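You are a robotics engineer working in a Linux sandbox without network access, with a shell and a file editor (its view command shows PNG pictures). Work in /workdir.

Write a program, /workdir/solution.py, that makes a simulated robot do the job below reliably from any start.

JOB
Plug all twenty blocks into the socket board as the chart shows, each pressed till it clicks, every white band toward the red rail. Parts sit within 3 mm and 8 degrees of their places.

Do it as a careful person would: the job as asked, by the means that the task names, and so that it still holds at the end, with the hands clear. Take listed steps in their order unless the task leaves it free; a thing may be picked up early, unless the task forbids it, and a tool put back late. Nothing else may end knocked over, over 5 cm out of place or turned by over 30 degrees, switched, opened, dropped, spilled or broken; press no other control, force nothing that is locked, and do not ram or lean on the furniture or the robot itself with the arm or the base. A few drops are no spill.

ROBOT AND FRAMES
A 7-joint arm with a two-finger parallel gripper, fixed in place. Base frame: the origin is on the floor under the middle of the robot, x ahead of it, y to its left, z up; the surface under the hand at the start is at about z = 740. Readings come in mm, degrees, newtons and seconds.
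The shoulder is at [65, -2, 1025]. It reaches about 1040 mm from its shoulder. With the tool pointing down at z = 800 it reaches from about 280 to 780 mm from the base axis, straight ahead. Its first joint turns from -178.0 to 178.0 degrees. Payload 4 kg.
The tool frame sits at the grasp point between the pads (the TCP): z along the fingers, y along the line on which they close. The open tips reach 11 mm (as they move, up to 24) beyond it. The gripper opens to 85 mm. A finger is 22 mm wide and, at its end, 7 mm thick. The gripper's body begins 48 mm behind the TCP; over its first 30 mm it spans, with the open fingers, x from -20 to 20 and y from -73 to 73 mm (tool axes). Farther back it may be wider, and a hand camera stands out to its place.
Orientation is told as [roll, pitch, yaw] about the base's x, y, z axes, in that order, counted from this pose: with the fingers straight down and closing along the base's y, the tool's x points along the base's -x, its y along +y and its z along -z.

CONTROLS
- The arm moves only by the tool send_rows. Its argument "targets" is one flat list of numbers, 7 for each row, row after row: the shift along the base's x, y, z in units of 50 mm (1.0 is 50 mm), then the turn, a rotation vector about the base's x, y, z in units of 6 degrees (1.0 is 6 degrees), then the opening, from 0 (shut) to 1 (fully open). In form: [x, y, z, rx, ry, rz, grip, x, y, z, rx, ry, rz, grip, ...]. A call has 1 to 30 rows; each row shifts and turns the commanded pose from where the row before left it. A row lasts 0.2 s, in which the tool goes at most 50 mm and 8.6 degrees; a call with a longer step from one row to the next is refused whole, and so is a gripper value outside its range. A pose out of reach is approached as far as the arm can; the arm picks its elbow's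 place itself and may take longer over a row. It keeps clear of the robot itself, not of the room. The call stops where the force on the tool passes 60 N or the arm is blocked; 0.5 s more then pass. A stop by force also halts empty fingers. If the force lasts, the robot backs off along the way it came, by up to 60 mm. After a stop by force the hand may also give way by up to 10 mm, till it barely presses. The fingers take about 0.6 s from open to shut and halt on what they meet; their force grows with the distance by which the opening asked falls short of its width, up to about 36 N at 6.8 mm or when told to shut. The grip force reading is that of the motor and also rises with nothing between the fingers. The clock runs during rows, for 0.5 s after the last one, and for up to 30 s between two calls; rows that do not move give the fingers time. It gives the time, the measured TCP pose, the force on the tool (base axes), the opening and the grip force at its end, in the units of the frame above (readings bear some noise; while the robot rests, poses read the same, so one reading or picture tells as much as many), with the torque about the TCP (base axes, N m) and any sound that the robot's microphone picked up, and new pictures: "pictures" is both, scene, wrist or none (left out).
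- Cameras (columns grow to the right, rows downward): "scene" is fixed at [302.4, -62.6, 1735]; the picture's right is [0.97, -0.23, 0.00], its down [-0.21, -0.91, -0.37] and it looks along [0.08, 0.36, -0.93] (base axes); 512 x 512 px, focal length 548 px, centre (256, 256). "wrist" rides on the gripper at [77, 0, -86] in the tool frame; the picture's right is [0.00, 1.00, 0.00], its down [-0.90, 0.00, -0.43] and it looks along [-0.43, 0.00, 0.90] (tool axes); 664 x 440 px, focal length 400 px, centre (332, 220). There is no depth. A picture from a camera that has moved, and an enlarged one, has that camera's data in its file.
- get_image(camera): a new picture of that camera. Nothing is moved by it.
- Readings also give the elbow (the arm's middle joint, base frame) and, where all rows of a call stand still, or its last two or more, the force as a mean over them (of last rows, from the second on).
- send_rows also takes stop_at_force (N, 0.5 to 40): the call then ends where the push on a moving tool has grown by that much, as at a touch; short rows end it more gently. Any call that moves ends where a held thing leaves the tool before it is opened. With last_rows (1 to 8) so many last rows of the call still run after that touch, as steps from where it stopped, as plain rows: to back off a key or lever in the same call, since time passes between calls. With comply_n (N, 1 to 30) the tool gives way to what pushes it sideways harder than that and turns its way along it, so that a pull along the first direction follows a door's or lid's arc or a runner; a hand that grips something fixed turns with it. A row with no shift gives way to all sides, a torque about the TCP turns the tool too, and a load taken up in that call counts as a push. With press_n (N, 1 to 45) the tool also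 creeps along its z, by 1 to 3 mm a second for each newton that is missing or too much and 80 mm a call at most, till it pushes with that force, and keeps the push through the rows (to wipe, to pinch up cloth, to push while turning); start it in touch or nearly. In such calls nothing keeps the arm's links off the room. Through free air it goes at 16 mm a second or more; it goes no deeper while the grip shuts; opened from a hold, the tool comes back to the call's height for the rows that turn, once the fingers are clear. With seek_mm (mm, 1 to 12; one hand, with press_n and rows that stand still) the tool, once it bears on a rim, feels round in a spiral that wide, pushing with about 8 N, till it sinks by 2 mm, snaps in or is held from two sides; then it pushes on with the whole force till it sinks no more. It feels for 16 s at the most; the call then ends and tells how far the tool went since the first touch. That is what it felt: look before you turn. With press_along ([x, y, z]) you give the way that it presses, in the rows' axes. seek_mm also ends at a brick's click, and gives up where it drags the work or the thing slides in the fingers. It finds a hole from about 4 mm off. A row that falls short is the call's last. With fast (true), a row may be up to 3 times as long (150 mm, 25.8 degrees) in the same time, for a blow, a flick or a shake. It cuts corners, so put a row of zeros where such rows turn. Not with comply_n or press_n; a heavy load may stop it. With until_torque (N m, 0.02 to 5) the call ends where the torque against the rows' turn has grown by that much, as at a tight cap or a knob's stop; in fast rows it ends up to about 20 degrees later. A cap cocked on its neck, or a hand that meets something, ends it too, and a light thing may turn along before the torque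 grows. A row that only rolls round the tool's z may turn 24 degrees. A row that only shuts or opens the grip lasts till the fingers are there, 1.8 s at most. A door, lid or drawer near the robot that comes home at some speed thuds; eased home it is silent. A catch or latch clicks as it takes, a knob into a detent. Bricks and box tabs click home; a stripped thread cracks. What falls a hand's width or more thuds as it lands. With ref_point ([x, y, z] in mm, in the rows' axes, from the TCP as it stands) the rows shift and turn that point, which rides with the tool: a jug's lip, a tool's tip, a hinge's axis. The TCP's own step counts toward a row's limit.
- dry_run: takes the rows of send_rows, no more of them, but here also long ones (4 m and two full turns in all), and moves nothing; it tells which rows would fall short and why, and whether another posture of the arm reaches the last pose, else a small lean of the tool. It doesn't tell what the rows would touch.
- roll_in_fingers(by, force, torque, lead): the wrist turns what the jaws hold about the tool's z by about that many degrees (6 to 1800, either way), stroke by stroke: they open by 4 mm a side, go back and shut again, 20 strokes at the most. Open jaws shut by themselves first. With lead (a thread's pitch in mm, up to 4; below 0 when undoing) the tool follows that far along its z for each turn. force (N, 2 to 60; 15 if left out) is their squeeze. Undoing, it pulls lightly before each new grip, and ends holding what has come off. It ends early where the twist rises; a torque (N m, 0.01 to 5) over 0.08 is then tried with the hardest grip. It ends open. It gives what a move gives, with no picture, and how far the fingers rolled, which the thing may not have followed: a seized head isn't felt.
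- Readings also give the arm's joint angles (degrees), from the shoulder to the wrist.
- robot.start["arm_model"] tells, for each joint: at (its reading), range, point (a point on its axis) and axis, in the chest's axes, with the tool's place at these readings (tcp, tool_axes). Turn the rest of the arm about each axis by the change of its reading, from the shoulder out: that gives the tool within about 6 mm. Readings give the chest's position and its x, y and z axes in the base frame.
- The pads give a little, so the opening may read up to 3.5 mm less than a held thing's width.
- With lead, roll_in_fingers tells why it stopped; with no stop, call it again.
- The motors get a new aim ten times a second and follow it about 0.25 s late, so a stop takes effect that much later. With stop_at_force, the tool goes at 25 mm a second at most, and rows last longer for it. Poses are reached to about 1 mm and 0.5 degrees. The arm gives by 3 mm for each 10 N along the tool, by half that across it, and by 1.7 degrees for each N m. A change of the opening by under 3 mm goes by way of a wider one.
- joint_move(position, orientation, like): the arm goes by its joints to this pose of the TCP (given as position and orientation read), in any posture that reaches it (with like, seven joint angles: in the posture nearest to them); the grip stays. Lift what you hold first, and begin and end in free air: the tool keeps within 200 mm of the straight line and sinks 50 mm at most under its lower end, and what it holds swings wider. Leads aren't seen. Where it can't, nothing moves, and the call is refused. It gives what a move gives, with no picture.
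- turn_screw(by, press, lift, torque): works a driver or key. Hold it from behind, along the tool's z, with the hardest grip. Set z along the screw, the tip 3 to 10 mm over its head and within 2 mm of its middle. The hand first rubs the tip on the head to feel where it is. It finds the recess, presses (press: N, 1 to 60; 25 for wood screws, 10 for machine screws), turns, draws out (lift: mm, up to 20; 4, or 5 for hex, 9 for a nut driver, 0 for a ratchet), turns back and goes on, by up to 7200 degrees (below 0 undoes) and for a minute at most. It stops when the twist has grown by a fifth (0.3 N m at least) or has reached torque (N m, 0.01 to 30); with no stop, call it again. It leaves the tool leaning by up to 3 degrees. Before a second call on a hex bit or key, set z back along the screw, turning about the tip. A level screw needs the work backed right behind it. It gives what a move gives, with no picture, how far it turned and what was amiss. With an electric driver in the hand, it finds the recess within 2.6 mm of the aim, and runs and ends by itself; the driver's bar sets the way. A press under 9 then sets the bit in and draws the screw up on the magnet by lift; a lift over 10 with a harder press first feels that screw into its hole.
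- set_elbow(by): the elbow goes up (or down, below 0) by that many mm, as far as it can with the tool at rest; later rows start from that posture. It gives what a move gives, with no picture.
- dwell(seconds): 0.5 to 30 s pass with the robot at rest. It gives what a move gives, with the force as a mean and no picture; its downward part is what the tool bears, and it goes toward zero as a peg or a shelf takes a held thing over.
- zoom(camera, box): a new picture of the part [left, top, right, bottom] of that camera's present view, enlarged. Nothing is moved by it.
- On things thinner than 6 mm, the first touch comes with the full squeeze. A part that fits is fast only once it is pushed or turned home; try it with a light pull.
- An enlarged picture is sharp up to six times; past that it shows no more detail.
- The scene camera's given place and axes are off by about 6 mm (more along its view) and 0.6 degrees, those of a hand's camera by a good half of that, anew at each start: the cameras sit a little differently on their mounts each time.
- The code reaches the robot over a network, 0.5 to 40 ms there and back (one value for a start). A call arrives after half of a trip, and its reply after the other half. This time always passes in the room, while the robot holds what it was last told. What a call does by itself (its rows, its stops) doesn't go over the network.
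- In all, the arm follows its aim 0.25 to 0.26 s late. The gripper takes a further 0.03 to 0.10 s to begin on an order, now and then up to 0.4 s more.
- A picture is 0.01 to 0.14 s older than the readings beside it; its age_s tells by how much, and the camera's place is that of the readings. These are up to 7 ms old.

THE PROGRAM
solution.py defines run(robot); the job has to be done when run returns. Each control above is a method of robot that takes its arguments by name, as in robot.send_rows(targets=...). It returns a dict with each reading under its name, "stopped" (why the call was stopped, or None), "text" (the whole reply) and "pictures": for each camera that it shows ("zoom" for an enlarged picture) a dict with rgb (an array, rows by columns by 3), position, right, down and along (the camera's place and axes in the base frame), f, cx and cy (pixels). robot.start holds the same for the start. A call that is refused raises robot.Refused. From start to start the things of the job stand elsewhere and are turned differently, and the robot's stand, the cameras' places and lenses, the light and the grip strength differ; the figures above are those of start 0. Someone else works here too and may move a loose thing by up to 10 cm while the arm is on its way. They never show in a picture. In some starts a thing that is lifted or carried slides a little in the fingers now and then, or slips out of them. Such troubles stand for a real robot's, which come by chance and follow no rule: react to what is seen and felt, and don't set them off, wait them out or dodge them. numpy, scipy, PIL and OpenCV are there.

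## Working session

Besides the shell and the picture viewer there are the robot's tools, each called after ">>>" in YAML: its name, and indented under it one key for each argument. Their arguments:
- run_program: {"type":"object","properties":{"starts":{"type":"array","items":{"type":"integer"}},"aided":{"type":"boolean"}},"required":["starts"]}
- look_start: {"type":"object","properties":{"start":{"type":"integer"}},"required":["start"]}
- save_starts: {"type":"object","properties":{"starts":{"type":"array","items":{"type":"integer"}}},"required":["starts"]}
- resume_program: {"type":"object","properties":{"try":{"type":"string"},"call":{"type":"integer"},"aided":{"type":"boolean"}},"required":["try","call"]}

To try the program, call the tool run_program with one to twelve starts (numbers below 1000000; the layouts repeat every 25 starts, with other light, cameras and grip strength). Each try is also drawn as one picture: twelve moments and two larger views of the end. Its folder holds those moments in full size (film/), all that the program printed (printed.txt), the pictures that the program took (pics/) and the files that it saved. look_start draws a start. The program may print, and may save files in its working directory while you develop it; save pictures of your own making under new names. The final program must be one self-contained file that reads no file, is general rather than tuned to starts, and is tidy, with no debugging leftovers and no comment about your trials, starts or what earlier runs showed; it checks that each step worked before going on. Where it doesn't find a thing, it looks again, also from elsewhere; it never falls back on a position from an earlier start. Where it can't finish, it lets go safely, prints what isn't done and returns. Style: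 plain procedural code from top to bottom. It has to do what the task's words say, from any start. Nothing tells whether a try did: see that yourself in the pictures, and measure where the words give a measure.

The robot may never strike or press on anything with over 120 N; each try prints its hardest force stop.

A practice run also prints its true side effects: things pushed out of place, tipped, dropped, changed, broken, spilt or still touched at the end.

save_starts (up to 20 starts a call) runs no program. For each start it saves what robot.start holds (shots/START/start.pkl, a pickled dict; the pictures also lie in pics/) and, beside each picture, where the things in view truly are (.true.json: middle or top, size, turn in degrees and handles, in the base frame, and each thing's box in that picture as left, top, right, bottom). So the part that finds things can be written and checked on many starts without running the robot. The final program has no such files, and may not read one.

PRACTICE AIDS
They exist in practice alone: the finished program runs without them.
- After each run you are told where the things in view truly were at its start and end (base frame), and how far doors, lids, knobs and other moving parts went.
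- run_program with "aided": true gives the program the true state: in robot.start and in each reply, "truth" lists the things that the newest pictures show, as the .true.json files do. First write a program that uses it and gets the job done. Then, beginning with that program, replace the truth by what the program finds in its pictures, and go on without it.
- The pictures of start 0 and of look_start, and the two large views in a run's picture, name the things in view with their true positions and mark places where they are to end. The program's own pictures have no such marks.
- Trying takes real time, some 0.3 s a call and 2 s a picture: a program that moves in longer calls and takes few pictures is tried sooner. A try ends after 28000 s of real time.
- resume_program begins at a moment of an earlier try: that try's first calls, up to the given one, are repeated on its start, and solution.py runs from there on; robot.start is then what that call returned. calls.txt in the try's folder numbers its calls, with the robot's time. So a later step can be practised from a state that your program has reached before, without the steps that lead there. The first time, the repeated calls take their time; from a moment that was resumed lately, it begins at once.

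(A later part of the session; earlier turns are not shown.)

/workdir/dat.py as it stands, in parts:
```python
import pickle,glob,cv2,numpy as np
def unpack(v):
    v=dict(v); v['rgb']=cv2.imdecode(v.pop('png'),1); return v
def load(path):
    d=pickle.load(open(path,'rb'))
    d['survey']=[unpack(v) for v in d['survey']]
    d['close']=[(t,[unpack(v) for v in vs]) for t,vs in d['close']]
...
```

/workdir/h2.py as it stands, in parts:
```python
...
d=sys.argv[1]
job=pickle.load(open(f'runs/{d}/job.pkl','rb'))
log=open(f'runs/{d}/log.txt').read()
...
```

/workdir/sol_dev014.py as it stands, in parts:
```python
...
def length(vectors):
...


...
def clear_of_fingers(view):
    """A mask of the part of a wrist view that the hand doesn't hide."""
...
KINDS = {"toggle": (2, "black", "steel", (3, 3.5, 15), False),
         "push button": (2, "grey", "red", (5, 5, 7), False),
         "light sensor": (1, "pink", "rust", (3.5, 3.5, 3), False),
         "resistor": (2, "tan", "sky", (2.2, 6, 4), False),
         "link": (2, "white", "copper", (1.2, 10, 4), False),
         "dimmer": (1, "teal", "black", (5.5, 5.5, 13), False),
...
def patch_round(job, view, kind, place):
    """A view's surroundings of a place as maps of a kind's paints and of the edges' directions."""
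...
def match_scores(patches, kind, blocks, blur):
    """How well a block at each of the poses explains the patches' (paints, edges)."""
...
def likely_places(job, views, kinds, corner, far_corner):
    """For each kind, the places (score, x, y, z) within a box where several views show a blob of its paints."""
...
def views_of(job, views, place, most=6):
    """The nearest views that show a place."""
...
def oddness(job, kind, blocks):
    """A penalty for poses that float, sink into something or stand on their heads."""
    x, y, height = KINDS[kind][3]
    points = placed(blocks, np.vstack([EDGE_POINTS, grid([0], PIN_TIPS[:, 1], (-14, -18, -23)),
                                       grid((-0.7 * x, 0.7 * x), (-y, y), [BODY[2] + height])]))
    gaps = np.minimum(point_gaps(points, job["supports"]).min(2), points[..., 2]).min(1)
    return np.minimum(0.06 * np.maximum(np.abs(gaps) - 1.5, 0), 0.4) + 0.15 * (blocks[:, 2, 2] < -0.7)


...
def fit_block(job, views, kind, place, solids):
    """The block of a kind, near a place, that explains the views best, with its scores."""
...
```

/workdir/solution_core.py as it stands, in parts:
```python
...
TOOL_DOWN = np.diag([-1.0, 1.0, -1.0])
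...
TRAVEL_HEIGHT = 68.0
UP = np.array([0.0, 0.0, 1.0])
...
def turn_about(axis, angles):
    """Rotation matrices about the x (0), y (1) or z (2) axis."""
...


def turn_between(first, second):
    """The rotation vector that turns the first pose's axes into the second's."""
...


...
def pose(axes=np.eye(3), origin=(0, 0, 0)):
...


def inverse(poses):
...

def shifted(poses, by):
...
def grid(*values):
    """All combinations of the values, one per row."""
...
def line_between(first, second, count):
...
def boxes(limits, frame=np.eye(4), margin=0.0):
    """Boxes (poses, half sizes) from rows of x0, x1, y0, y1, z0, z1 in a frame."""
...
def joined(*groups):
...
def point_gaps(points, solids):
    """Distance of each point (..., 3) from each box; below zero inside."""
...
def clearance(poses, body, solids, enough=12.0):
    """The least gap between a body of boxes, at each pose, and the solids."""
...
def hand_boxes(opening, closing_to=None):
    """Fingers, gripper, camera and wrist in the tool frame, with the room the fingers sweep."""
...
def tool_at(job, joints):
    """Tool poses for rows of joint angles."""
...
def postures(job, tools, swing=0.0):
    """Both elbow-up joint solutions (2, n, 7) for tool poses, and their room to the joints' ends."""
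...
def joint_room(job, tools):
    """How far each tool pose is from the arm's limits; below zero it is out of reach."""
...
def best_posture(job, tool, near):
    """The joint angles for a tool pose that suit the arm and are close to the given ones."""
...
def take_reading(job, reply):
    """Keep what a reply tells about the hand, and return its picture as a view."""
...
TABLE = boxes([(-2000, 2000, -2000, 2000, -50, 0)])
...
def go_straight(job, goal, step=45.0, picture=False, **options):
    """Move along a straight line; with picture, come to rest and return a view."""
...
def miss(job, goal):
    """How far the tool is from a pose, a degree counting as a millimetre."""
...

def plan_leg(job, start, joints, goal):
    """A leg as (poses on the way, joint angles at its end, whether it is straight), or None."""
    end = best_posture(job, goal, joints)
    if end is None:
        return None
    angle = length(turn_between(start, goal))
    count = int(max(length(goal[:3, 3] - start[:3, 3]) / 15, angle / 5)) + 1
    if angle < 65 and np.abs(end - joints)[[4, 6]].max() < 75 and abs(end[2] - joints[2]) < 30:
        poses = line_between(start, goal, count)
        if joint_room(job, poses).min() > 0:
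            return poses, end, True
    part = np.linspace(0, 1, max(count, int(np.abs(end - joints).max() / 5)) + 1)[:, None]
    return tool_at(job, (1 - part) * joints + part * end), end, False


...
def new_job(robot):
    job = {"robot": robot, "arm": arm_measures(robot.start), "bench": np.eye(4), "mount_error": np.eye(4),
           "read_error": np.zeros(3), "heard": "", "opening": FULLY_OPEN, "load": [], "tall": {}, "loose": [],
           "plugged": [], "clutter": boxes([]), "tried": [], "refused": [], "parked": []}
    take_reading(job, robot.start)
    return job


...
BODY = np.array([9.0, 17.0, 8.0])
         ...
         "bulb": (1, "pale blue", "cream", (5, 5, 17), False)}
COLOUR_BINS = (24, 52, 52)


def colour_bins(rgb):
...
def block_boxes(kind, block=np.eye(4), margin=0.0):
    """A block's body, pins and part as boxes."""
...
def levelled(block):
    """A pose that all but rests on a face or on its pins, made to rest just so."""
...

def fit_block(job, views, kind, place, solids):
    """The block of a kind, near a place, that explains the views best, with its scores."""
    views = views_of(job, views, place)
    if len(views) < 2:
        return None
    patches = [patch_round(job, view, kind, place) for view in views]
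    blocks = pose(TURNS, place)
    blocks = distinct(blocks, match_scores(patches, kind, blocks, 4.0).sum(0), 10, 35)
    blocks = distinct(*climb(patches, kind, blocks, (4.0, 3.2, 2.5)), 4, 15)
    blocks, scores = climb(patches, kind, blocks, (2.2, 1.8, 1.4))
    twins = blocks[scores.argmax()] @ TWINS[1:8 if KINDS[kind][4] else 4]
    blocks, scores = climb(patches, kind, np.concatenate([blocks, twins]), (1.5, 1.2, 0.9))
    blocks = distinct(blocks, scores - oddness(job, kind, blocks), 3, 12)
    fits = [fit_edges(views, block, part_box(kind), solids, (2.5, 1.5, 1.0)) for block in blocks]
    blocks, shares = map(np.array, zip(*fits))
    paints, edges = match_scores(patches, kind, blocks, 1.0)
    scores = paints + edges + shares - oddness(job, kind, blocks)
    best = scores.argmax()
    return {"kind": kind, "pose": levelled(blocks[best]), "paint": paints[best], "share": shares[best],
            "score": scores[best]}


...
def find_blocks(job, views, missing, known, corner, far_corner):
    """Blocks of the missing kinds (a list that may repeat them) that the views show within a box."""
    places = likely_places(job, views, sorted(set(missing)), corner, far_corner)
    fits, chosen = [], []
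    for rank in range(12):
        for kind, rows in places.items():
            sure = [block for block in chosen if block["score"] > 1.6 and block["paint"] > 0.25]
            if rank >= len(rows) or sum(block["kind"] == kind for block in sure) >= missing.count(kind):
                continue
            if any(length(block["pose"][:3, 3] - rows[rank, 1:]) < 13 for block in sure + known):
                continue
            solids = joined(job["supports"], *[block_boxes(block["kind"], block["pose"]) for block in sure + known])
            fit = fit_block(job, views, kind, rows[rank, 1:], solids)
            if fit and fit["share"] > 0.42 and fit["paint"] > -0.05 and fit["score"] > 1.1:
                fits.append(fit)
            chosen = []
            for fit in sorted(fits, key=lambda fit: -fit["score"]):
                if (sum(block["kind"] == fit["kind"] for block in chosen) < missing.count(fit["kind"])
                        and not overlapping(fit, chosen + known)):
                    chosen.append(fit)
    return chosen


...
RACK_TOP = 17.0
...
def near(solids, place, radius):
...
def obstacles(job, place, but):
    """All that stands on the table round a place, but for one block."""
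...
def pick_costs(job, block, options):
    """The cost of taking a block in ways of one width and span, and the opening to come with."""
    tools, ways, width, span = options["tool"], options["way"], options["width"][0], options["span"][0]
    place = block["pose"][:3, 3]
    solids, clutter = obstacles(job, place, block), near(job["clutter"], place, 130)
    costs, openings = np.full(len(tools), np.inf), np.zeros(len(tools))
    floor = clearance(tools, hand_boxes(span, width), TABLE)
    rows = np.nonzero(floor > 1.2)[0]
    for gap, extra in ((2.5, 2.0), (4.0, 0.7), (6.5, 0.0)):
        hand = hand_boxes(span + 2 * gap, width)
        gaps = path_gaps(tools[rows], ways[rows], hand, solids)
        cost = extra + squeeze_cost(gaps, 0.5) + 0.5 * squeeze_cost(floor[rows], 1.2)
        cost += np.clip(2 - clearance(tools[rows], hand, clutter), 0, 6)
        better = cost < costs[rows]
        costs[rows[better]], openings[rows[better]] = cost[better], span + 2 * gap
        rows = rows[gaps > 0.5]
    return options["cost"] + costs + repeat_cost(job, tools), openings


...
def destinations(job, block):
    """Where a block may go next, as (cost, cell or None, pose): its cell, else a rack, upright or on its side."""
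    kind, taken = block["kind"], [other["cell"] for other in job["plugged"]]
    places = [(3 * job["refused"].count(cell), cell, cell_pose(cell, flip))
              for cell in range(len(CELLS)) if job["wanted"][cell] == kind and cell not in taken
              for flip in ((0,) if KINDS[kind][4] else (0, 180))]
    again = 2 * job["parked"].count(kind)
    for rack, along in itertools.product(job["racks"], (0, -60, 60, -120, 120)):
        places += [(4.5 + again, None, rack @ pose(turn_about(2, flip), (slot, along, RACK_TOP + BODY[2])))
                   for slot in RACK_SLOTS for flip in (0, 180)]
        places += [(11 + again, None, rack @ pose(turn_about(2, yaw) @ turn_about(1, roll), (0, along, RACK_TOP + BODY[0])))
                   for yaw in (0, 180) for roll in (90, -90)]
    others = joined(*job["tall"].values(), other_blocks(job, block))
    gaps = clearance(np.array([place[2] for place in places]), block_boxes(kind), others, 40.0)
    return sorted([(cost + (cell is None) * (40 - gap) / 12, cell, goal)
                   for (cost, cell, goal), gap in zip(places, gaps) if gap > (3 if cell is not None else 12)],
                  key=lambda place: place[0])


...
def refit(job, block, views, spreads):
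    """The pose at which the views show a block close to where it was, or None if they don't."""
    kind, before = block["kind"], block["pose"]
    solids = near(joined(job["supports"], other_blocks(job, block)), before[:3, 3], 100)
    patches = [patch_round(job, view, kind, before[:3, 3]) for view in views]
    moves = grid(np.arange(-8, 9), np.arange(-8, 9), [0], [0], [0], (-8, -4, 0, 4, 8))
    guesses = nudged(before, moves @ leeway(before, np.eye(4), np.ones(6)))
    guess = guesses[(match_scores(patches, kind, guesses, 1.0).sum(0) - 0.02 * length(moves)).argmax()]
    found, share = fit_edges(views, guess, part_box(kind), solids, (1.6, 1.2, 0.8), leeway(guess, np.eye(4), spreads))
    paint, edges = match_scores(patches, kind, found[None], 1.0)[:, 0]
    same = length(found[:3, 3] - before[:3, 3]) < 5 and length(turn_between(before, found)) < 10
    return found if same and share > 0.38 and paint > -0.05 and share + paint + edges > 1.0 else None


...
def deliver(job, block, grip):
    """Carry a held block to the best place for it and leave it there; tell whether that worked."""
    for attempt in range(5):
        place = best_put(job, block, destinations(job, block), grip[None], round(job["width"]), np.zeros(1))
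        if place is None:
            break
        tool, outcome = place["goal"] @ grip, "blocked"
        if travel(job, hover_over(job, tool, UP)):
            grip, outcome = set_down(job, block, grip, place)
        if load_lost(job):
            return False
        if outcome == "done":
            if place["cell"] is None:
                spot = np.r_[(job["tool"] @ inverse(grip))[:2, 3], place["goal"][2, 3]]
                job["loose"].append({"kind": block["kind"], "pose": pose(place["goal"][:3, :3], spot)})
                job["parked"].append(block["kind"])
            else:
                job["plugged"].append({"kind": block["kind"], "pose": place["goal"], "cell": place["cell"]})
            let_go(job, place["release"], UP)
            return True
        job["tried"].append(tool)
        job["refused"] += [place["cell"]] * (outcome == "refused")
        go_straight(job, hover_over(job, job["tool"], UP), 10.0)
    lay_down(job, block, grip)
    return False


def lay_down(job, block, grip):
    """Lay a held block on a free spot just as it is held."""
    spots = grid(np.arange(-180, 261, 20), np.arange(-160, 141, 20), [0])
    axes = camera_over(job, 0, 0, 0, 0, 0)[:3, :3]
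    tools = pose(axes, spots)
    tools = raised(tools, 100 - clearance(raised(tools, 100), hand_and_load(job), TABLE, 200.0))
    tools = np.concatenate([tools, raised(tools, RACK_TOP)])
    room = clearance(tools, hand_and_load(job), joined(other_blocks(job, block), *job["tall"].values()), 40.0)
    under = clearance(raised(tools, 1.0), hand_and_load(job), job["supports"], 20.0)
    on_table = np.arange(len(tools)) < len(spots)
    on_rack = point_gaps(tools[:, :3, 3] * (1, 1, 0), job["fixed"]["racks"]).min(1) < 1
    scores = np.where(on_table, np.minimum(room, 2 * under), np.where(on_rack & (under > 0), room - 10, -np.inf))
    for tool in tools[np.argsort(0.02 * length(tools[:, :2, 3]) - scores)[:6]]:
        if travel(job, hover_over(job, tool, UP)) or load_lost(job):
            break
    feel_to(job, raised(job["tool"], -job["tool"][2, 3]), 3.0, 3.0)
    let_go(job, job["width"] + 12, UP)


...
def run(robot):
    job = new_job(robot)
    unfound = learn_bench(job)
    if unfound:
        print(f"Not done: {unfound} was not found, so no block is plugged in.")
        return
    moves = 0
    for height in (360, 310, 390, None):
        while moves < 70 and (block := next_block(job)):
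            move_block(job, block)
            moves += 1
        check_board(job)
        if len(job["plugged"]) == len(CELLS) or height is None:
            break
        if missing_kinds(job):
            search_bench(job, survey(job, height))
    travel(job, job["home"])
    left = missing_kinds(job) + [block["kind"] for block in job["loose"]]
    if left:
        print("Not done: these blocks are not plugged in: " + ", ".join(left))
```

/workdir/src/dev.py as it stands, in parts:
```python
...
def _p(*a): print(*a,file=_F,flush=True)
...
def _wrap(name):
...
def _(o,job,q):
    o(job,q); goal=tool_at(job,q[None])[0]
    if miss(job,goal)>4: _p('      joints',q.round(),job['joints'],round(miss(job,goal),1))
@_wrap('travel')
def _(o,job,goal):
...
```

```bash
cd /workdir; cat tr.py | head -30; cat > d2.py <<'E'
from f6 import *
import re
for d,tr_ in (('014_start120',None),('014_start122',None)):
    job=pickle.load(open(f'runs/{d}/job.pkl','rb'))
    for f in sorted(glob.glob(f'runs/{d}/find*.pkl')):
        D=load(f)
        if 'resistor' not in D['missing'] or len(D['missing'])>3: continue
        vs=D['survey']
        for v in vs: v['clear']=clear_of_fingers(v)
        L=likely_places(job,vs,['resistor'],*D['corners'])['resistor']
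        print(d,f[-10:],len(vs),[k for k,_ in D['found']],L[:4].round(2).tolist())
        known=[{'kind':k,'pose':p} for k,p in D['known']]
        for row in L[:6]:
            if any(length(b['pose'][:3,3]-row[1:])<13 for b in known): continue
            fit=fit_block(job,vs,'resistor',row[1:],job['supports'])
            if fit and fit['share']>0.3:
                V=views_of(job,vs,fit['pose'][:3,3]); B=fit['pose']
                sc={k:match_scores([patch_round(job,v,k,B[:3,3]) for v in V],k,B[None],1.0)[:,0] for k in KINDS}
                print('    ',B[:3,3].round(),'s%.2f p%.2f e%.2f'%(fit['share'],*sc['resistor']),sorted([(round(float(v[0]),2),k) for k,v in sc.items() if k!='resistor'])[::-1][:3])
E
python d2.py 2>&1 | cut -c1-220
```

```text
from solution import *
from dat import *
import json,re
np.set_printoptions(suppress=True,linewidth=200,precision=2)
def truth(s,d):
    """all known truth of the layout, in bench frame"""
    out={}
    L=list(d.get('truth',[]))
    for k in (s%25,s%25+25):
        for f in glob.glob(f'shots/{k}/pics/*.true.json'): L+=json.load(open(f))['things']
    for t in L:
        if 'block' not in t['name']: continue
        X=placed(inverse(d['bench']),np.array([t['centre']]))[0]
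        if any(k[0]==t['name'] and length(v['X']-X)<8 for k,v in out.items()): continue
        out[(t['name'],tuple(t['centre']))]=dict(name=t['name'][:-6],X=X,yaw=t['yaw']-turn_between(np.eye(4),d['bench'])[2],tilt=t['tilt'],foot=t['foot_top_z'][0]-740,top=t['foot_top_z'][1]-740,size=t['size'])
    return list(out.values())
def crop(v,X,r=32,n=150):
    c=project(v,X); s=r*v['f']/length(X-v['camera'][:3,3])
    g=np.stack(np.meshgrid(np.linspace(-s,s,n),np.linspace(-s,s,n)),-1)+c
    return cv2.remap(v['rgb'],g.astype(np.float32),None,cv2.INTER_CUBIC)
def allviews(d): return d['survey']+d['chart']+[v for t,vs in d['close'] for v in vs]
/workdir/solution.py:882: RuntimeWarning: invalid value encountered in divide
  return scores / len(patches)
014_start120 find03.pkl 10 ['resistor'] [[0.63, 115.36, 76.44, 19.0]]
     [116.  77.  13.] s0.47 p0.67 e0.54 [(-0.8, 'yellow lamp'), (-0.82, 'diode'), (-0.88, 'buzzer')]
014_start120 find04.pkl 4 [] [[0.18, -93.09, -99.16, 24.0], [0.17, -173.09, -14.16, 19.0], [0.07, -83.09, -49.16, 19.0], [0.06, -83.09, 0.84, 19.0]]
     [-94. -98.  23.] s0.34 p-0.57 e0.38 [(-0.45, 'buzzer'), (-0.48, 'dimmer'), (-0.5, 'diode')]
     [-177.  -19.   26.] s0.76 p-0.08 e0.81 [(-0.77, 'diode'), (-0.8, 'buzzer'), (-0.87, 'light sensor')]
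     [-90. -53.   8.] s0.42 p-0.53 e0.35 [(-0.4, 'toggle'), (-0.45, 'power resistor'), (-0.51, 'red lamp')]
     [-92.  -0.   7.] s0.46 p-0.52 e0.42 [(-0.57, 'toggle'), (-0.58, 'light sensor'), (-0.58, 'diode')]
     [-90.  51.   6.] s0.46 p-0.55 e0.45 [(-0.54, 'toggle'), (-0.59, 'light sensor'), (-0.59, 'diode')]
014_start120 find05.pkl 4 ['link'] [[0.1, 175.3, 141.74, 9.0], [0.08, 280.3, 166.74, 19.0], [0.08, 285.3, 141.74, 39.0], [0.06, 205.3, 181.74, 59.0]]
     [185. 134.   7.] s0.37 p-0.35 e0.35 [(-0.55, 'push button'), (-0.64, 'link'), (-0.67, 'toggle')]
014_start120 find06.pkl 4 ['link'] [[0.1, 181.23, 141.89, 9.0], [0.08, 276.23, 171.89, 24.0], [0.07, 291.23, 136.89, 59.0]]
     [184. 133.   7.] s0.40 p-0.33 e0.34 [(-0.54, 'push button'), (-0.62, 'link'), (-0.66, 'toggle')]
     [307. 153.  68.] s0.43 pnan enan [(nan, 'bulb'), (nan, 'buzzer'), (nan, 'yellow lamp')]
014_start120 find07.pkl 4 [] [[0.46, -85.0, 20.0, 34.0], [0.2, 85.0, -80.0, 44.0], [0.19, -90.0, -105.0, 14.0], [0.18, -5.0, -95.0, 29.0]]
     [ 91. -80.  40.] s0.30 p-0.39 e0.31 [(-0.44, 'link'), (-0.51, 'toggle'), (-0.52, 'bulb')]
     [ -1. -95.  24.] s0.41 p-0.48 e0.36 [(-0.57, 'capacitor'), (-0.62, 'yellow lamp'), (-0.63, 'link')]
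     [-4.  1. 36.] s0.34 p-0.47 e0.21 [(-0.39, 'dimmer'), (-0.61, 'link'), (-0.61, 'diode')]
014_start120 find08.pkl 24 [] [[0.57, -85.0, 25.0, 29.0], [0.23, 85.0, -55.0, 24.0], [0.22, -90.0, -100.0, 19.0], [0.2, 0.0, -100.0, 29.0]]
     [ 90. -53.  16.] s0.40 p-0.52 e0.36 [(-0.37, 'capacitor'), (-0.54, 'dimmer'), (-0.58, 'toggle')]
     [ -93. -101.   13.] s0.41 p-0.54 e0.48 [(-0.44, 'power resistor'), (-0.45, 'capacitor'), (-0.52, 'link')]
     [  42. -101.   17.] s0.44 p-0.45 e0.41 [(-0.53, 'link'), (-0.54, 'diode'), (-0.55, 'push button')]
014_start120 find09.pkl 4 [] [[0.46, -85.0, 20.0, 34.0], [0.2, 85.0, -80.0, 44.0], [0.2, 80.0, -55.0, 29.0], [0.19, -90.0, -105.0, 14.0]]
     [ 92. -82.  38.] s0.33 p-0.39 e0.32 [(-0.43, 'link'), (-0.51, 'bulb'), (-0.52, 'toggle')]
     [ -91. -105.   23.] s0.32 p-0.54 e0.34 [(-0.47, 'red lamp'), (-0.5, 'link'), (-0.52, 'diode')]
     [  8. -89.  25.] s0.46 p-0.59 e0.40 [(-0.45, 'yellow lamp'), (-0.8, 'toggle'), (-0.85, 'light sensor')]
     [-2. -1. 47.] s0.33 p-0.50 e0.31 [(-0.48, 'dimmer'), (-0.64, 'diode'), (-0.65, 'link')]
014_start120 find10.pkl 24 [] [[0.54, -85.0, 25.0, 29.0], [0.23, 85.0, -55.0, 24.0], [0.21, 85.0, -95.0, 24.0], [0.19, -90.0, -100.0, 24.0]]
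     [ 93. -52.  20.] s0.41 p-0.53 e0.43 [(-0.56, 'capacitor'), (-0.62, 'toggle'), (-0.62, 'dimmer')]
     [  90. -103.   25.] s0.31 p-0.50 e0.32 [(-0.45, 'capacitor'), (-0.56, 'link'), (-0.56, 'dimmer')]
     [ -91. -103.   10.] s0.40 p-0.52 e0.46 [(-0.46, 'capacitor'), (-0.48, 'power resistor'), (-0.5, 'link')]
     [  -4. -100.   15.] s0.33 p-0.51 e0.39 [(-0.6, 'yellow lamp'), (-0.6, 'capacitor'), (-0.64, 'link')]
     [ 9. 50. 29.] s0.43 p-0.50 e0.31 [(-0.25, 'dimmer'), (-0.31, 'buzzer'), (-0.49, 'diode')]
014_start120 find11.pkl 4 [] [[0.47, -85.0, 20.0, 34.0], [0.21, 0.0, -95.0, 29.0], [0.2, 85.0, -80.0, 44.0], [0.19, 80.0, -55.0, 29.0]]
     [  3. -95.  25.] s0.35 p-0.48 e0.35 [(-0.56, 'capacitor'), (-0.62, 'yellow lamp'), (-0.64, 'link')]
     [ 87. -79.  43.] s0.33 p-0.39 e0.32 [(-0.44, 'link'), (-0.48, 'bulb'), (-0.5, 'dimmer')]
     [ -55. -107.   27.] s0.34 p-0.46 e0.31 [(-0.41, 'toggle'), (-0.42, 'link'), (-0.43, 'power resistor')]
014_start120 find12.pkl 24 [] [[0.55, -85.0, 25.0, 29.0], [0.23, 85.0, -55.0, 24.0], [0.21, -5.0, -100.0, 24.0], [0.21, -85.0, -100.0, 19.0]]
     [ 85. -50.  27.] s0.36 p-0.64 e0.54 [(-0.78, 'push button'), (-0.8, 'bulb'), (-0.82, 'toggle')]
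     [  -3. -101.   16.] s0.33 p-0.41 e0.34 [(-0.4, 'capacitor'), (-0.46, 'yellow lamp'), (-0.56, 'link')]
     [ -90. -102.   19.] s0.38 p-0.44 e0.46 [(-0.43, 'power resistor'), (-0.48, 'capacitor'), (-0.51, 'link')]
     [ 43. -99.  17.] s0.43 p-0.43 e0.35 [(-0.52, 'power resistor'), (-0.54, 'diode'), (-0.54, 'buzzer')]
     [-169. -169.    5.] s0.34 p-0.25 e0.20 [(-0.63, 'link'), (-0.64, 'push button'), (-0.65, 'light sensor')]
014_start120 find13.pkl 4 [] [[0.46, -85.0, 25.0, 29.0], [0.22, -5.0, -100.0, 19.0], [0.2, 80.0, -90.0, 24.0], [0.2, 85.0, -55.0, 24.0]]
     [ -1. -94.  24.] s0.42 p-0.44 e0.36 [(-0.56, 'capacitor'), (-0.59, 'yellow lamp'), (-0.6, 'link')]
     [ 83. -93.  28.] s0.31 p-0.49 e0.27 [(-0.28, 'bulb'), (-0.41, 'dimmer'), (-0.56, 'power resistor')]
     [ 88. -55.  22.] s0.39 p-0.43 e0.26 [(-0.5, 'bulb'), (-0.6, 'toggle'), (-0.61, 'diode')]
014_start122 find04.pkl 10 ['resistor'] [[0.6, -55.18, -177.63, 14.0]]
     [ -55. -178.   11.] s0.74 p0.91 e0.68 [(-0.73, 'yellow lamp'), (-0.97, 'link'), (-0.99, 'bulb')]
014_start122 find06.pkl 4 [] [[0.16, -178.18, 143.27, 9.0], [0.14, -153.18, 193.27, 34.0], [0.14, -268.18, 43.27, 24.0], [0.14, -178.18, 103.27, 14.0]]
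     [-181.  129.   -4.] s0.34 p-0.23 e0.15 [(-0.41, 'toggle'), (-0.44, 'power resistor'), (-0.57, 'link')]
     [-178.  104.   26.] s0.69 p-0.07 e0.79 [(-0.83, 'diode'), (-0.83, 'buzzer'), (-0.85, 'power resistor')]
014_start122 find07.pkl 4 ['push button'] [[0.24, 80.14, -73.53, 49.0], [0.18, 60.14, -113.53, 9.0], [0.18, 5.14, -103.53, 34.0], [0.13, 175.14, -178.53, 9.0]]
     [ 92. -70.  42.] s0.30 p-0.39 e0.37 [(-0.39, 'link'), (-0.45, 'bulb'), (-0.54, 'dimmer')]
     [  61. -111.    6.] s0.30 p-0.58 e0.46 [(-0.37, 'toggle'), (-0.37, 'capacitor'), (-0.41, 'push button')]
     [ -3. -95.  40.] s0.72 pnan enan [(nan, 'bulb'), (nan, 'buzzer'), (nan, 'yellow lamp')]
     [ 165. -163.    2.] s0.32 p-0.26 e0.25 [(-0.67, 'toggle'), (-0.67, 'power resistor'), (-0.68, 'link')]
014_start122 find08.pkl 4 ['push button', 'resistor'] [[0.56, -82.23, 23.59, 24.0], [0.22, -182.23, 98.59, 34.0], [0.15, -177.23, 143.59, 9.0], [0.15, -112.23, 198.59, 29.0]]
     [-180.  103.   28.] s0.60 p0.22 e0.46 [(-0.8, 'power resistor'), (-0.83, 'diode'), (-0.89, 'toggle')]
     [-179.  136.    9.] s0.31 p-0.40 e0.33 [(-0.43, 'push button'), (-0.44, 'link'), (-0.55, 'diode')]
     [-62. 112.   8.] s0.37 p-0.57 e0.43 [(-0.28, 'push button'), (-0.34, 'toggle'), (-0.44, 'red lamp')]
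014_start122 find09.pkl 4 [] [[0.57, -82.11, 27.35, 24.0], [0.19, -87.11, -102.65, 14.0], [0.13, -177.11, -82.65, 9.0], [0.11, -172.11, -177.65, 14.0]]
     [-83. -98.   7.] s0.49 p-0.62 e0.49 [(-0.43, 'red lamp'), (-0.47, 'capacitor'), (-0.55, 'dimmer')]
     [-89. -43.  12.] s0.41 p-0.54 e0.43 [(-0.53, 'toggle'), (-0.58, 'power resistor'), (-0.59, 'link')]
014_start122 find10.pkl 4 ['diode'] [[0.51, -89.0, 29.37, 39.0], [0.16, -179.0, 144.37, 9.0], [0.15, -209.0, 194.37, 24.0], [0.15, -204.0, 89.37, 34.0]]
014_start122 find11.pkl 4 [] [[0.48, -85.0, 20.0, 29.0], [0.22, 85.0, -80.0, 39.0], [0.2, 0.0, -100.0, 29.0], [0.2, 85.0, -55.0, 24.0]]
     [   3. -102.   22.] s0.31 p-0.57 e0.40 [(-0.51, 'yellow lamp'), (-0.51, 'capacitor'), (-0.6, 'link')]
     [ 88. -57.  19.] s0.36 p-0.45 e0.33 [(-0.45, 'bulb'), (-0.56, 'toggle'), (-0.57, 'power resistor')]
014_start122 find12.pkl 24 [] [[0.58, -85.0, 25.0, 29.0], [0.24, 85.0, -75.0, 39.0], [0.24, 85.0, -50.0, 19.0], [0.21, -85.0, -100.0, 19.0]]
     [ 86. -50.  30.] s0.32 p-0.56 e0.48 [(-0.67, 'bulb'), (-0.78, 'toggle'), (-0.79, 'link')]
     [ -86. -100.   14.] s0.33 p-0.56 e0.40 [(-0.46, 'capacitor'), (-0.54, 'red lamp'), (-0.58, 'power resistor')]
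     [ -2. -92.  18.] s0.38 p-0.50 e0.41 [(-0.51, 'yellow lamp'), (-0.79, 'light sensor'), (-0.8, 'toggle')]
014_start122 find13.pkl 4 [] [[0.48, -85.0, 20.0, 29.0], [0.22, 80.0, -80.0, 44.0], [0.21, 85.0, -55.0, 19.0], [0.2, -55.0, -110.0, 14.0]]
     [ 91. -84.  39.] s0.34 p-0.50 e0.42 [(-0.47, 'link'), (-0.6, 'bulb'), (-0.63, 'dimmer')]
     [ 88. -58.  18.] s0.34 p-0.44 e0.30 [(-0.43, 'bulb'), (-0.56, 'toggle'), (-0.56, 'power resistor')]
014_start122 find14.pkl 24 [] [[0.56, -85.0, 25.0, 29.0], [0.24, 85.0, -75.0, 39.0], [0.22, -5.0, -100.0, 24.0], [0.21, -85.0, -100.0, 19.0]]
     [  2. -87.  34.] s0.31 p-0.55 e0.44 [(-0.25, 'yellow lamp'), (-0.8, 'buzzer'), (-0.81, 'toggle')]
     [ 40. -99.  21.] s0.31 p-0.43 e0.31 [(-0.36, 'capacitor'), (-0.39, 'buzzer'), (-0.52, 'power resistor')]
014_start122 find15.pkl 4 [] [[0.5, -85.0, 20.0, 29.0], [0.22, 85.0, -80.0, 39.0], [0.21, 85.0, -55.0, 19.0], [0.19, -55.0, -110.0, 19.0]]
     [ 87. -58.  19.] s0.41 p-0.46 e0.30 [(-0.41, 'bulb'), (-0.58, 'dimmer'), (-0.6, 'toggle')]
     [  0. -94.  26.] s0.39 p-0.51 e0.36 [(-0.64, 'yellow lamp'), (-0.64, 'capacitor'), (-0.67, 'link')]
     [ -83. -101.   27.] s0.32 p-0.62 e0.49 [(-0.48, 'red lamp'), (-0.61, 'link'), (-0.61, 'diode')]
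014_start122 find16.pkl 24 [] [[0.59, -85.0, 25.0, 29.0], [0.24, 85.0, -50.0, 24.0], [0.24, 85.0, -75.0, 39.0], [0.22, -5.0, -100.0, 24.0]]
     [ 86. -50.  27.] s0.36 p-0.61 e0.51 [(-0.73, 'bulb'), (-0.81, 'link'), (-0.82, 'toggle')]
     [  7. -91.  27.] s0.39 p-0.49 e0.47 [(-0.29, 'yellow lamp'), (-0.77, 'buzzer'), (-0.8, 'light sensor')]
     [ -91. -102.   12.] s0.35 p-0.48 e0.43 [(-0.42, 'power resistor'), (-0.43, 'capacitor'), (-0.5, 'link')]
014_start122 find17.pkl 4 [] [[0.5, -85.0, 20.0, 34.0], [0.22, 85.0, -80.0, 39.0], [0.2, 85.0, -55.0, 24.0], [0.19, -55.0, -110.0, 14.0]]
     [ 85. -52.  26.] s0.37 p-0.66 e0.38 [(-0.83, 'bulb'), (-0.87, 'toggle'), (-0.88, 'link')]
     [ -85. -101.   22.] s0.33 p-0.61 e0.43 [(-0.43, 'red lamp'), (-0.61, 'link'), (-0.61, 'diode')]
     [  1. -94.  26.] s0.37 p-0.48 e0.37 [(-0.62, 'capacitor'), (-0.66, 'yellow lamp'), (-0.66, 'link')]
```

```bash
cd /workdir; python - <<'E'
import re
def sub(path, old, new):
    s=open(path).read(); assert s.count(old)==1,(path,old,s.count(old)); open(path,'w').write(s.replace(old,new))
s=open('src/p1_base.py').read()
i=s.index('def plan_leg(')
s=s[:i]+'''def plan_leg(job, start, joints, goal, manner):
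    """A leg as (poses on the way, joint angles at its end, whether it is straight), or None.

    On a straight line the arm swings its elbow far out where the wrist comes into line with the forearm, so
    unless the manner asks for it, only short steps and legs that keep the wrist bent are straight.
    """
    end = best_posture(job, goal, joints)
    if end is None:
        return None
    far, angle = length(goal[:3, 3] - start[:3, 3]), length(turn_between(start, goal))
    count = int(max(far / 15, angle / 5)) + 1
    poses = line_between(start, goal, count)
    paths, rooms = postures(job, poses, joints[2])
    branch = np.abs(paths[:, 0] - joints).max(1).argmin()
    smooth = (angle < 65 and rooms[branch].min() > 0 and np.abs(paths[branch, :, 5]).min() > 15
              and np.abs(paths[branch, -1] - end).max() < 35 and np.abs(end - joints).max() < 75)
    short = angle < 3 and far < 200
    if manner != "joints" and (smooth or (short or manner == "straight") and joint_room(job, poses[1:]).min() > 0):
        return poses, paths[branch, -1], True
    part = np.linspace(0, 1, max(count, int(np.abs(end - joints).max() / 5)) + 1)[:, None]
    poses = tool_at(job, (1 - part) * joints + part * end)
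    return shifted(poses, (1 - part) * (start[:3, 3] - poses[0, :3, 3])), end, False


def hand_and_load(job):
    return joined(hand_boxes(max(job["width"], job["opening"])), *job["load"])


def side_steps(end):
    """No stop, or one above or behind the end of a route, the nearest first."""
    return [[]] + [[shifted(end, up * UP - back * end[:3, 2])]
                   for up, back in ((55, 0), (0, 90), (60, 90), (150, 0), (0, 190))]


def plan_route(job, goal, manner, by_home):
    """A route to a pose that keeps the hand and its load above the blocks and off the tall things, or None.

    A leg is (pose, joint angles, how): "straight", "gently" where it passes close by something, or "joints".
    """
    body, tall = hand_and_load(job), joined(boxes([]), *job["tall"].values())
    ends = np.array([job["tool"], goal])
    lowest = min(clearance(ends, body, TABLE, 100.0).min() - 3, TRAVEL_HEIGHT - 5)
    closest = min(clearance(ends, body, tall).min() - 1.5, 8)
    exits, entries = side_steps(ends[0]), side_steps(goal)
    known = {}
    for out, home, back in sorted(itertools.product(range(6), range(by_home, 2), range(6)),
                                  key=lambda choice: np.dot(choice, (1, 4, 1))):
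        legs, here, joints = [], ends[0], job["joints"]
        for stop in exits[out] + [job["home"]] * home + entries[back] + [goal]:
            key = here.tobytes() + stop.tobytes()
            if key not in known:
                known[key], leg = None, plan_leg(job, here, joints, stop, manner)
                if leg and clearance(leg[0], body, TABLE, 100.0).min() >= lowest:
                    gap = clearance(leg[0], body, tall, 15.0).min()
                    if gap >= (closest if leg[2] else 12):
                        known[key] = (stop, leg[1], "joints" if not leg[2] else "straight" if gap >= 12 else "gently")
            if known[key] is None:
                break
            legs.append(known[key])
            here, joints = known[key][:2]
        else:
            return legs
    return None


def load_lost(job):
    return bool(job["load"]) and job["width"] < 12


def go_by_joints(job, joints):
    """Go to a posture by the joints, in shorter parts where a long one is refused."""
    start, done, part = job["joints"], 0.0, 1.0
    while done < 1 and part > 0.1 and not load_lost(job):
        posture = start + (joints - start) * min(done + part, 1)
        target = job["bench"] @ tool_at(job, posture[None])[0]
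        angles = Rotation.from_matrix(target[:3, :3] @ TOOL_DOWN).as_euler("xyz", degrees=True)
        try:
            take_reading(job, job["robot"].joint_move(position=target[:3, 3].tolist(), orientation=angles.tolist(),
                                                      like=posture.tolist()))
            done = 1 if job["stopped"] else done + part
        except job["robot"].Refused:
            part /= 2


def follow(job, legs):
    """Go along a route while the arm's posture is as foreseen; tell whether no leg fell short."""
    for stop, joints, how in legs:
        if how == "joints":
            go_by_joints(job, joints)
        elif how == "gently":
            go_straight(job, stop, 6.0, stop_at_force=6)
        else:
            go_straight(job, stop)
        if miss(job, stop) > 6:
            return False
        if load_lost(job) or np.abs(job["joints"] - joints).max() > 25:
            break
    return True


def travel(job, goal):
    """Go to a pose in free air; tell whether the tool got there."""
    manners = [("either", False), ("straight", False), ("joints", False), ("either", True), ("straight", True)]
    for _ in range(9 if best_posture(job, goal, job["joints"]) is not None else 0):
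        if miss(job, goal) <= 6 or load_lost(job) or not manners:
            break
        if abs(job["joints"][2]) > 32:
            take_reading(job, job["robot"].set_elbow(by=400))
        legs = plan_route(job, goal, *manners[0])
        if legs is None or not follow(job, legs):
            del manners[0]
    return miss(job, goal) <= 6 and not load_lost(job)
'''
open('src/p1_base.py','w').write(s)

sub('src/p2_bench.py','"plugged": [], "clutter": boxes([]), "tried"','"plugged": [], "tried"')
sub('src/p6_plan.py','''    place = block["pose"][:3, 3]
    solids, clutter = obstacles(job, place, block), near(job["clutter"], place, 130)
''','''    solids = obstacles(job, block["pose"][:3, 3], block)
''')
sub('src/p6_plan.py','''        cost += np.clip(2 - clearance(tools[rows], hand, clutter), 0, 6)
''','')
sub('src/p6_plan.py','''        places += [(4.5 + again, None, rack @ pose(turn_about(2, flip), (slot, along, RACK_TOP + BODY[2])))
                   for slot in RACK_SLOTS for flip in (0, 180)]''','''        places += [(4.5 + again + drop, None, rack @ pose(turn_about(2, flip), (slot, along, RACK_TOP + BODY[2] + drop)))
                   for slot in RACK_SLOTS for flip in (0, 180) for drop in (0, 5)]''')
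sub('src/p8_work.py','''                spot = np.r_[(job["tool"] @ inverse(grip))[:2, 3], place["goal"][2, 3]]''',
'''                spot = np.r_[(job["tool"] @ inverse(grip))[:2, 3], RACK_TOP + np.abs(place["goal"][2, :3]) @ BODY]''')
sub('src/p8_work.py','grid(np.arange(-180, 261, 20), np.arange(-160, 141, 20), [0])','grid(np.arange(-280, 281, 20), np.arange(-140, 141, 20), [0])')
sub('src/p8_work.py','for height in (360, 310, 390, None):','for height in (270, 350, 230, None):')

sub('src/p4_blocks.py','''    return {"kind": kind, "pose": levelled(blocks[best]), "paint": paints[best], "share": shares[best],
            "score": scores[best]}
''','''    fit = {"kind": kind, "pose": levelled(blocks[best]), "paint": paints[best], "share": shares[best],
           "score": scores[best]}
    if shares[best] > 0.42 and paints[best] > -0.05 and scores[best] > 1.1:
        return fit
    if scores[best] - paints[best] > SHARP_OUTLINE and likeliest_kind(job, views, blocks[best]) == kind:
        return fit
    return None
''')
sub('src/p4_blocks.py','''def fit_block(job, views, kind, place, solids):
    """The block of a kind, near a place, that explains the views best, with its scores."""
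''','''def likeliest_kind(job, views, block):
    """The kind whose paints fit a block at a pose best."""
    return max(KINDS, key=lambda kind: match_scores([patch_round(job, view, kind, block[:3, 3]) for view in views],
                                                    kind, block[None], 1.0)[0, 0])


def fit_block(job, views, kind, place, solids):
    """The block of a kind, near a place, that explains the views best, with its scores; None if none shows.

    Where its paint is like the ground's, its outline has to be sharp.
    """
''')
sub('src/p4_blocks.py','''            if fit and fit["share"] > 0.42 and fit["paint"] > -0.05 and fit["score"] > 1.1:
                fits.append(fit)
''','''            if fit:
                fits.append(fit)
''')
sub('src/p4_blocks.py','''COLOUR_BINS = (24, 52, 52)
''','''COLOUR_BINS = (24, 52, 52)
SHARP_OUTLINE = 1.15
''')
sub('src/p4_blocks.py','''    places = likely_places(job, views, sorted(set(missing)), corner, far_corner)
    fits, chosen = [], []
''','''    places = likely_places(job, views, sorted(set(missing)), corner, far_corner)
    taken = joined(boxes([]), *[block_boxes(block["kind"], block["pose"]) for block in known])
    places = {kind: rows[(point_gaps(rows[:, 1:], taken) > 3).all(1)] if known and len(rows) else rows
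              for kind, rows in places.items()}
    fits, chosen = [], []
''')
sub('src/p4_blocks.py','< 13 for block in sure + known):','< 13 for block in sure):')
sub('src/p7_look.py','''    return found if same and share > 0.38 and paint > -0.05 and share + paint + edges > 1.0 else None''',
'''    shows = share > 0.38 and paint > -0.05 and share + paint + edges > 1.0 or share + edges > SHARP_OUTLINE
    return found if same and shows else None''')

sub('src/dev.py','''    o(job,q); goal=tool_at(job,q[None])[0]
    if miss(job,goal)>4: _p('      joints',q.round(),job['joints'],round(miss(job,goal),1))
''','''    q0=job['joints']; n=_S['n']; o(job,q); goal=tool_at(job,q[None])[0]
    if miss(job,goal)>4: _p('      joints FAILED',q0.round(),q.round(),job['joints'].round(),round(miss(job,goal),1))
    elif _S['n']-n>1: _p('      joints split',_S['n']-n,q0.round(),q.round())
@_wrap('follow')
def _(o,job,legs):
    q0=job['joints']; r=o(job,legs)
    if not r: _p('      leg FAILED',[l[2] for l in legs],q0.round(),job['joints'].round(),job['stopped'])
    elif abs(job['joints'][2])>32: _p('      swung',[l[2] for l in legs],q0.round(),job['joints'].round())
    return r
''')
E
sh build.sh src/dev.py; cat src/p[0-9]*.py > solution_core.py; cat > d1.py <<'E'
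import pickle,sys,numpy as np,time
import solution_core as S
np.set_printoptions(suppress=True,linewidth=200,precision=1)
for d in ('runs/014_start112/state01','runs/014_start121/state01','runs/014_start113/statez'):
    job=pickle.load(open(d+'.pkl','rb'))
    for m in ('either','straight','joints'):
        t=time.time(); r=S.plan_route(job,job['home'],m,False); print(d,m,r and [(l[2],l[1].round()) for l in r],round(time.time()-t,2))
E
python d1.py
```

```text
runs/014_start112/state01 either [('joints', array([ 36.,  13.,   0., 107.,   5.,  35.,  -9.]))] 0.01
runs/014_start112/state01 straight [('straight', array([  2.,  16., -42., 107.,  26.,  38., -29.]))] 0.01
runs/014_start112/state01 joints [('joints', array([ 36.,  13.,   0., 107.,   5.,  35.,  -9.]))] 0.01
runs/014_start121/state01 either [('straight', array([  38.,   43.,  -74.,  132.,  101.,   51., -104.])), ('joints', array([ 54.,   6.,   0., 116.,   7.,  33., -13.]))] 0.02
runs/014_start121/state01 straight [('straight', array([ -7.,  15., -74., 116.,  35.,  40., -41.]))] 0.01
runs/014_start121/state01 joints None 0.05
runs/014_start113/statez either [('joints', array([36., 16.,  0., 92.,  2., 47., -5.])), ('straight', array([36., 19.,  0., 98.,  3., 37., -5.]))] 0.02
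runs/014_start113/statez straight [('straight', array([ -11.,   39.,  -79.,   98., -120.,  -59.,  129.]))] 0.01
runs/014_start113/statez joints [('joints', array([36., 16.,  0., 92.,  2., 47., -5.])), ('joints', array([36., 19.,  0., 98.,  3., 37., -5.]))] 0.02
```

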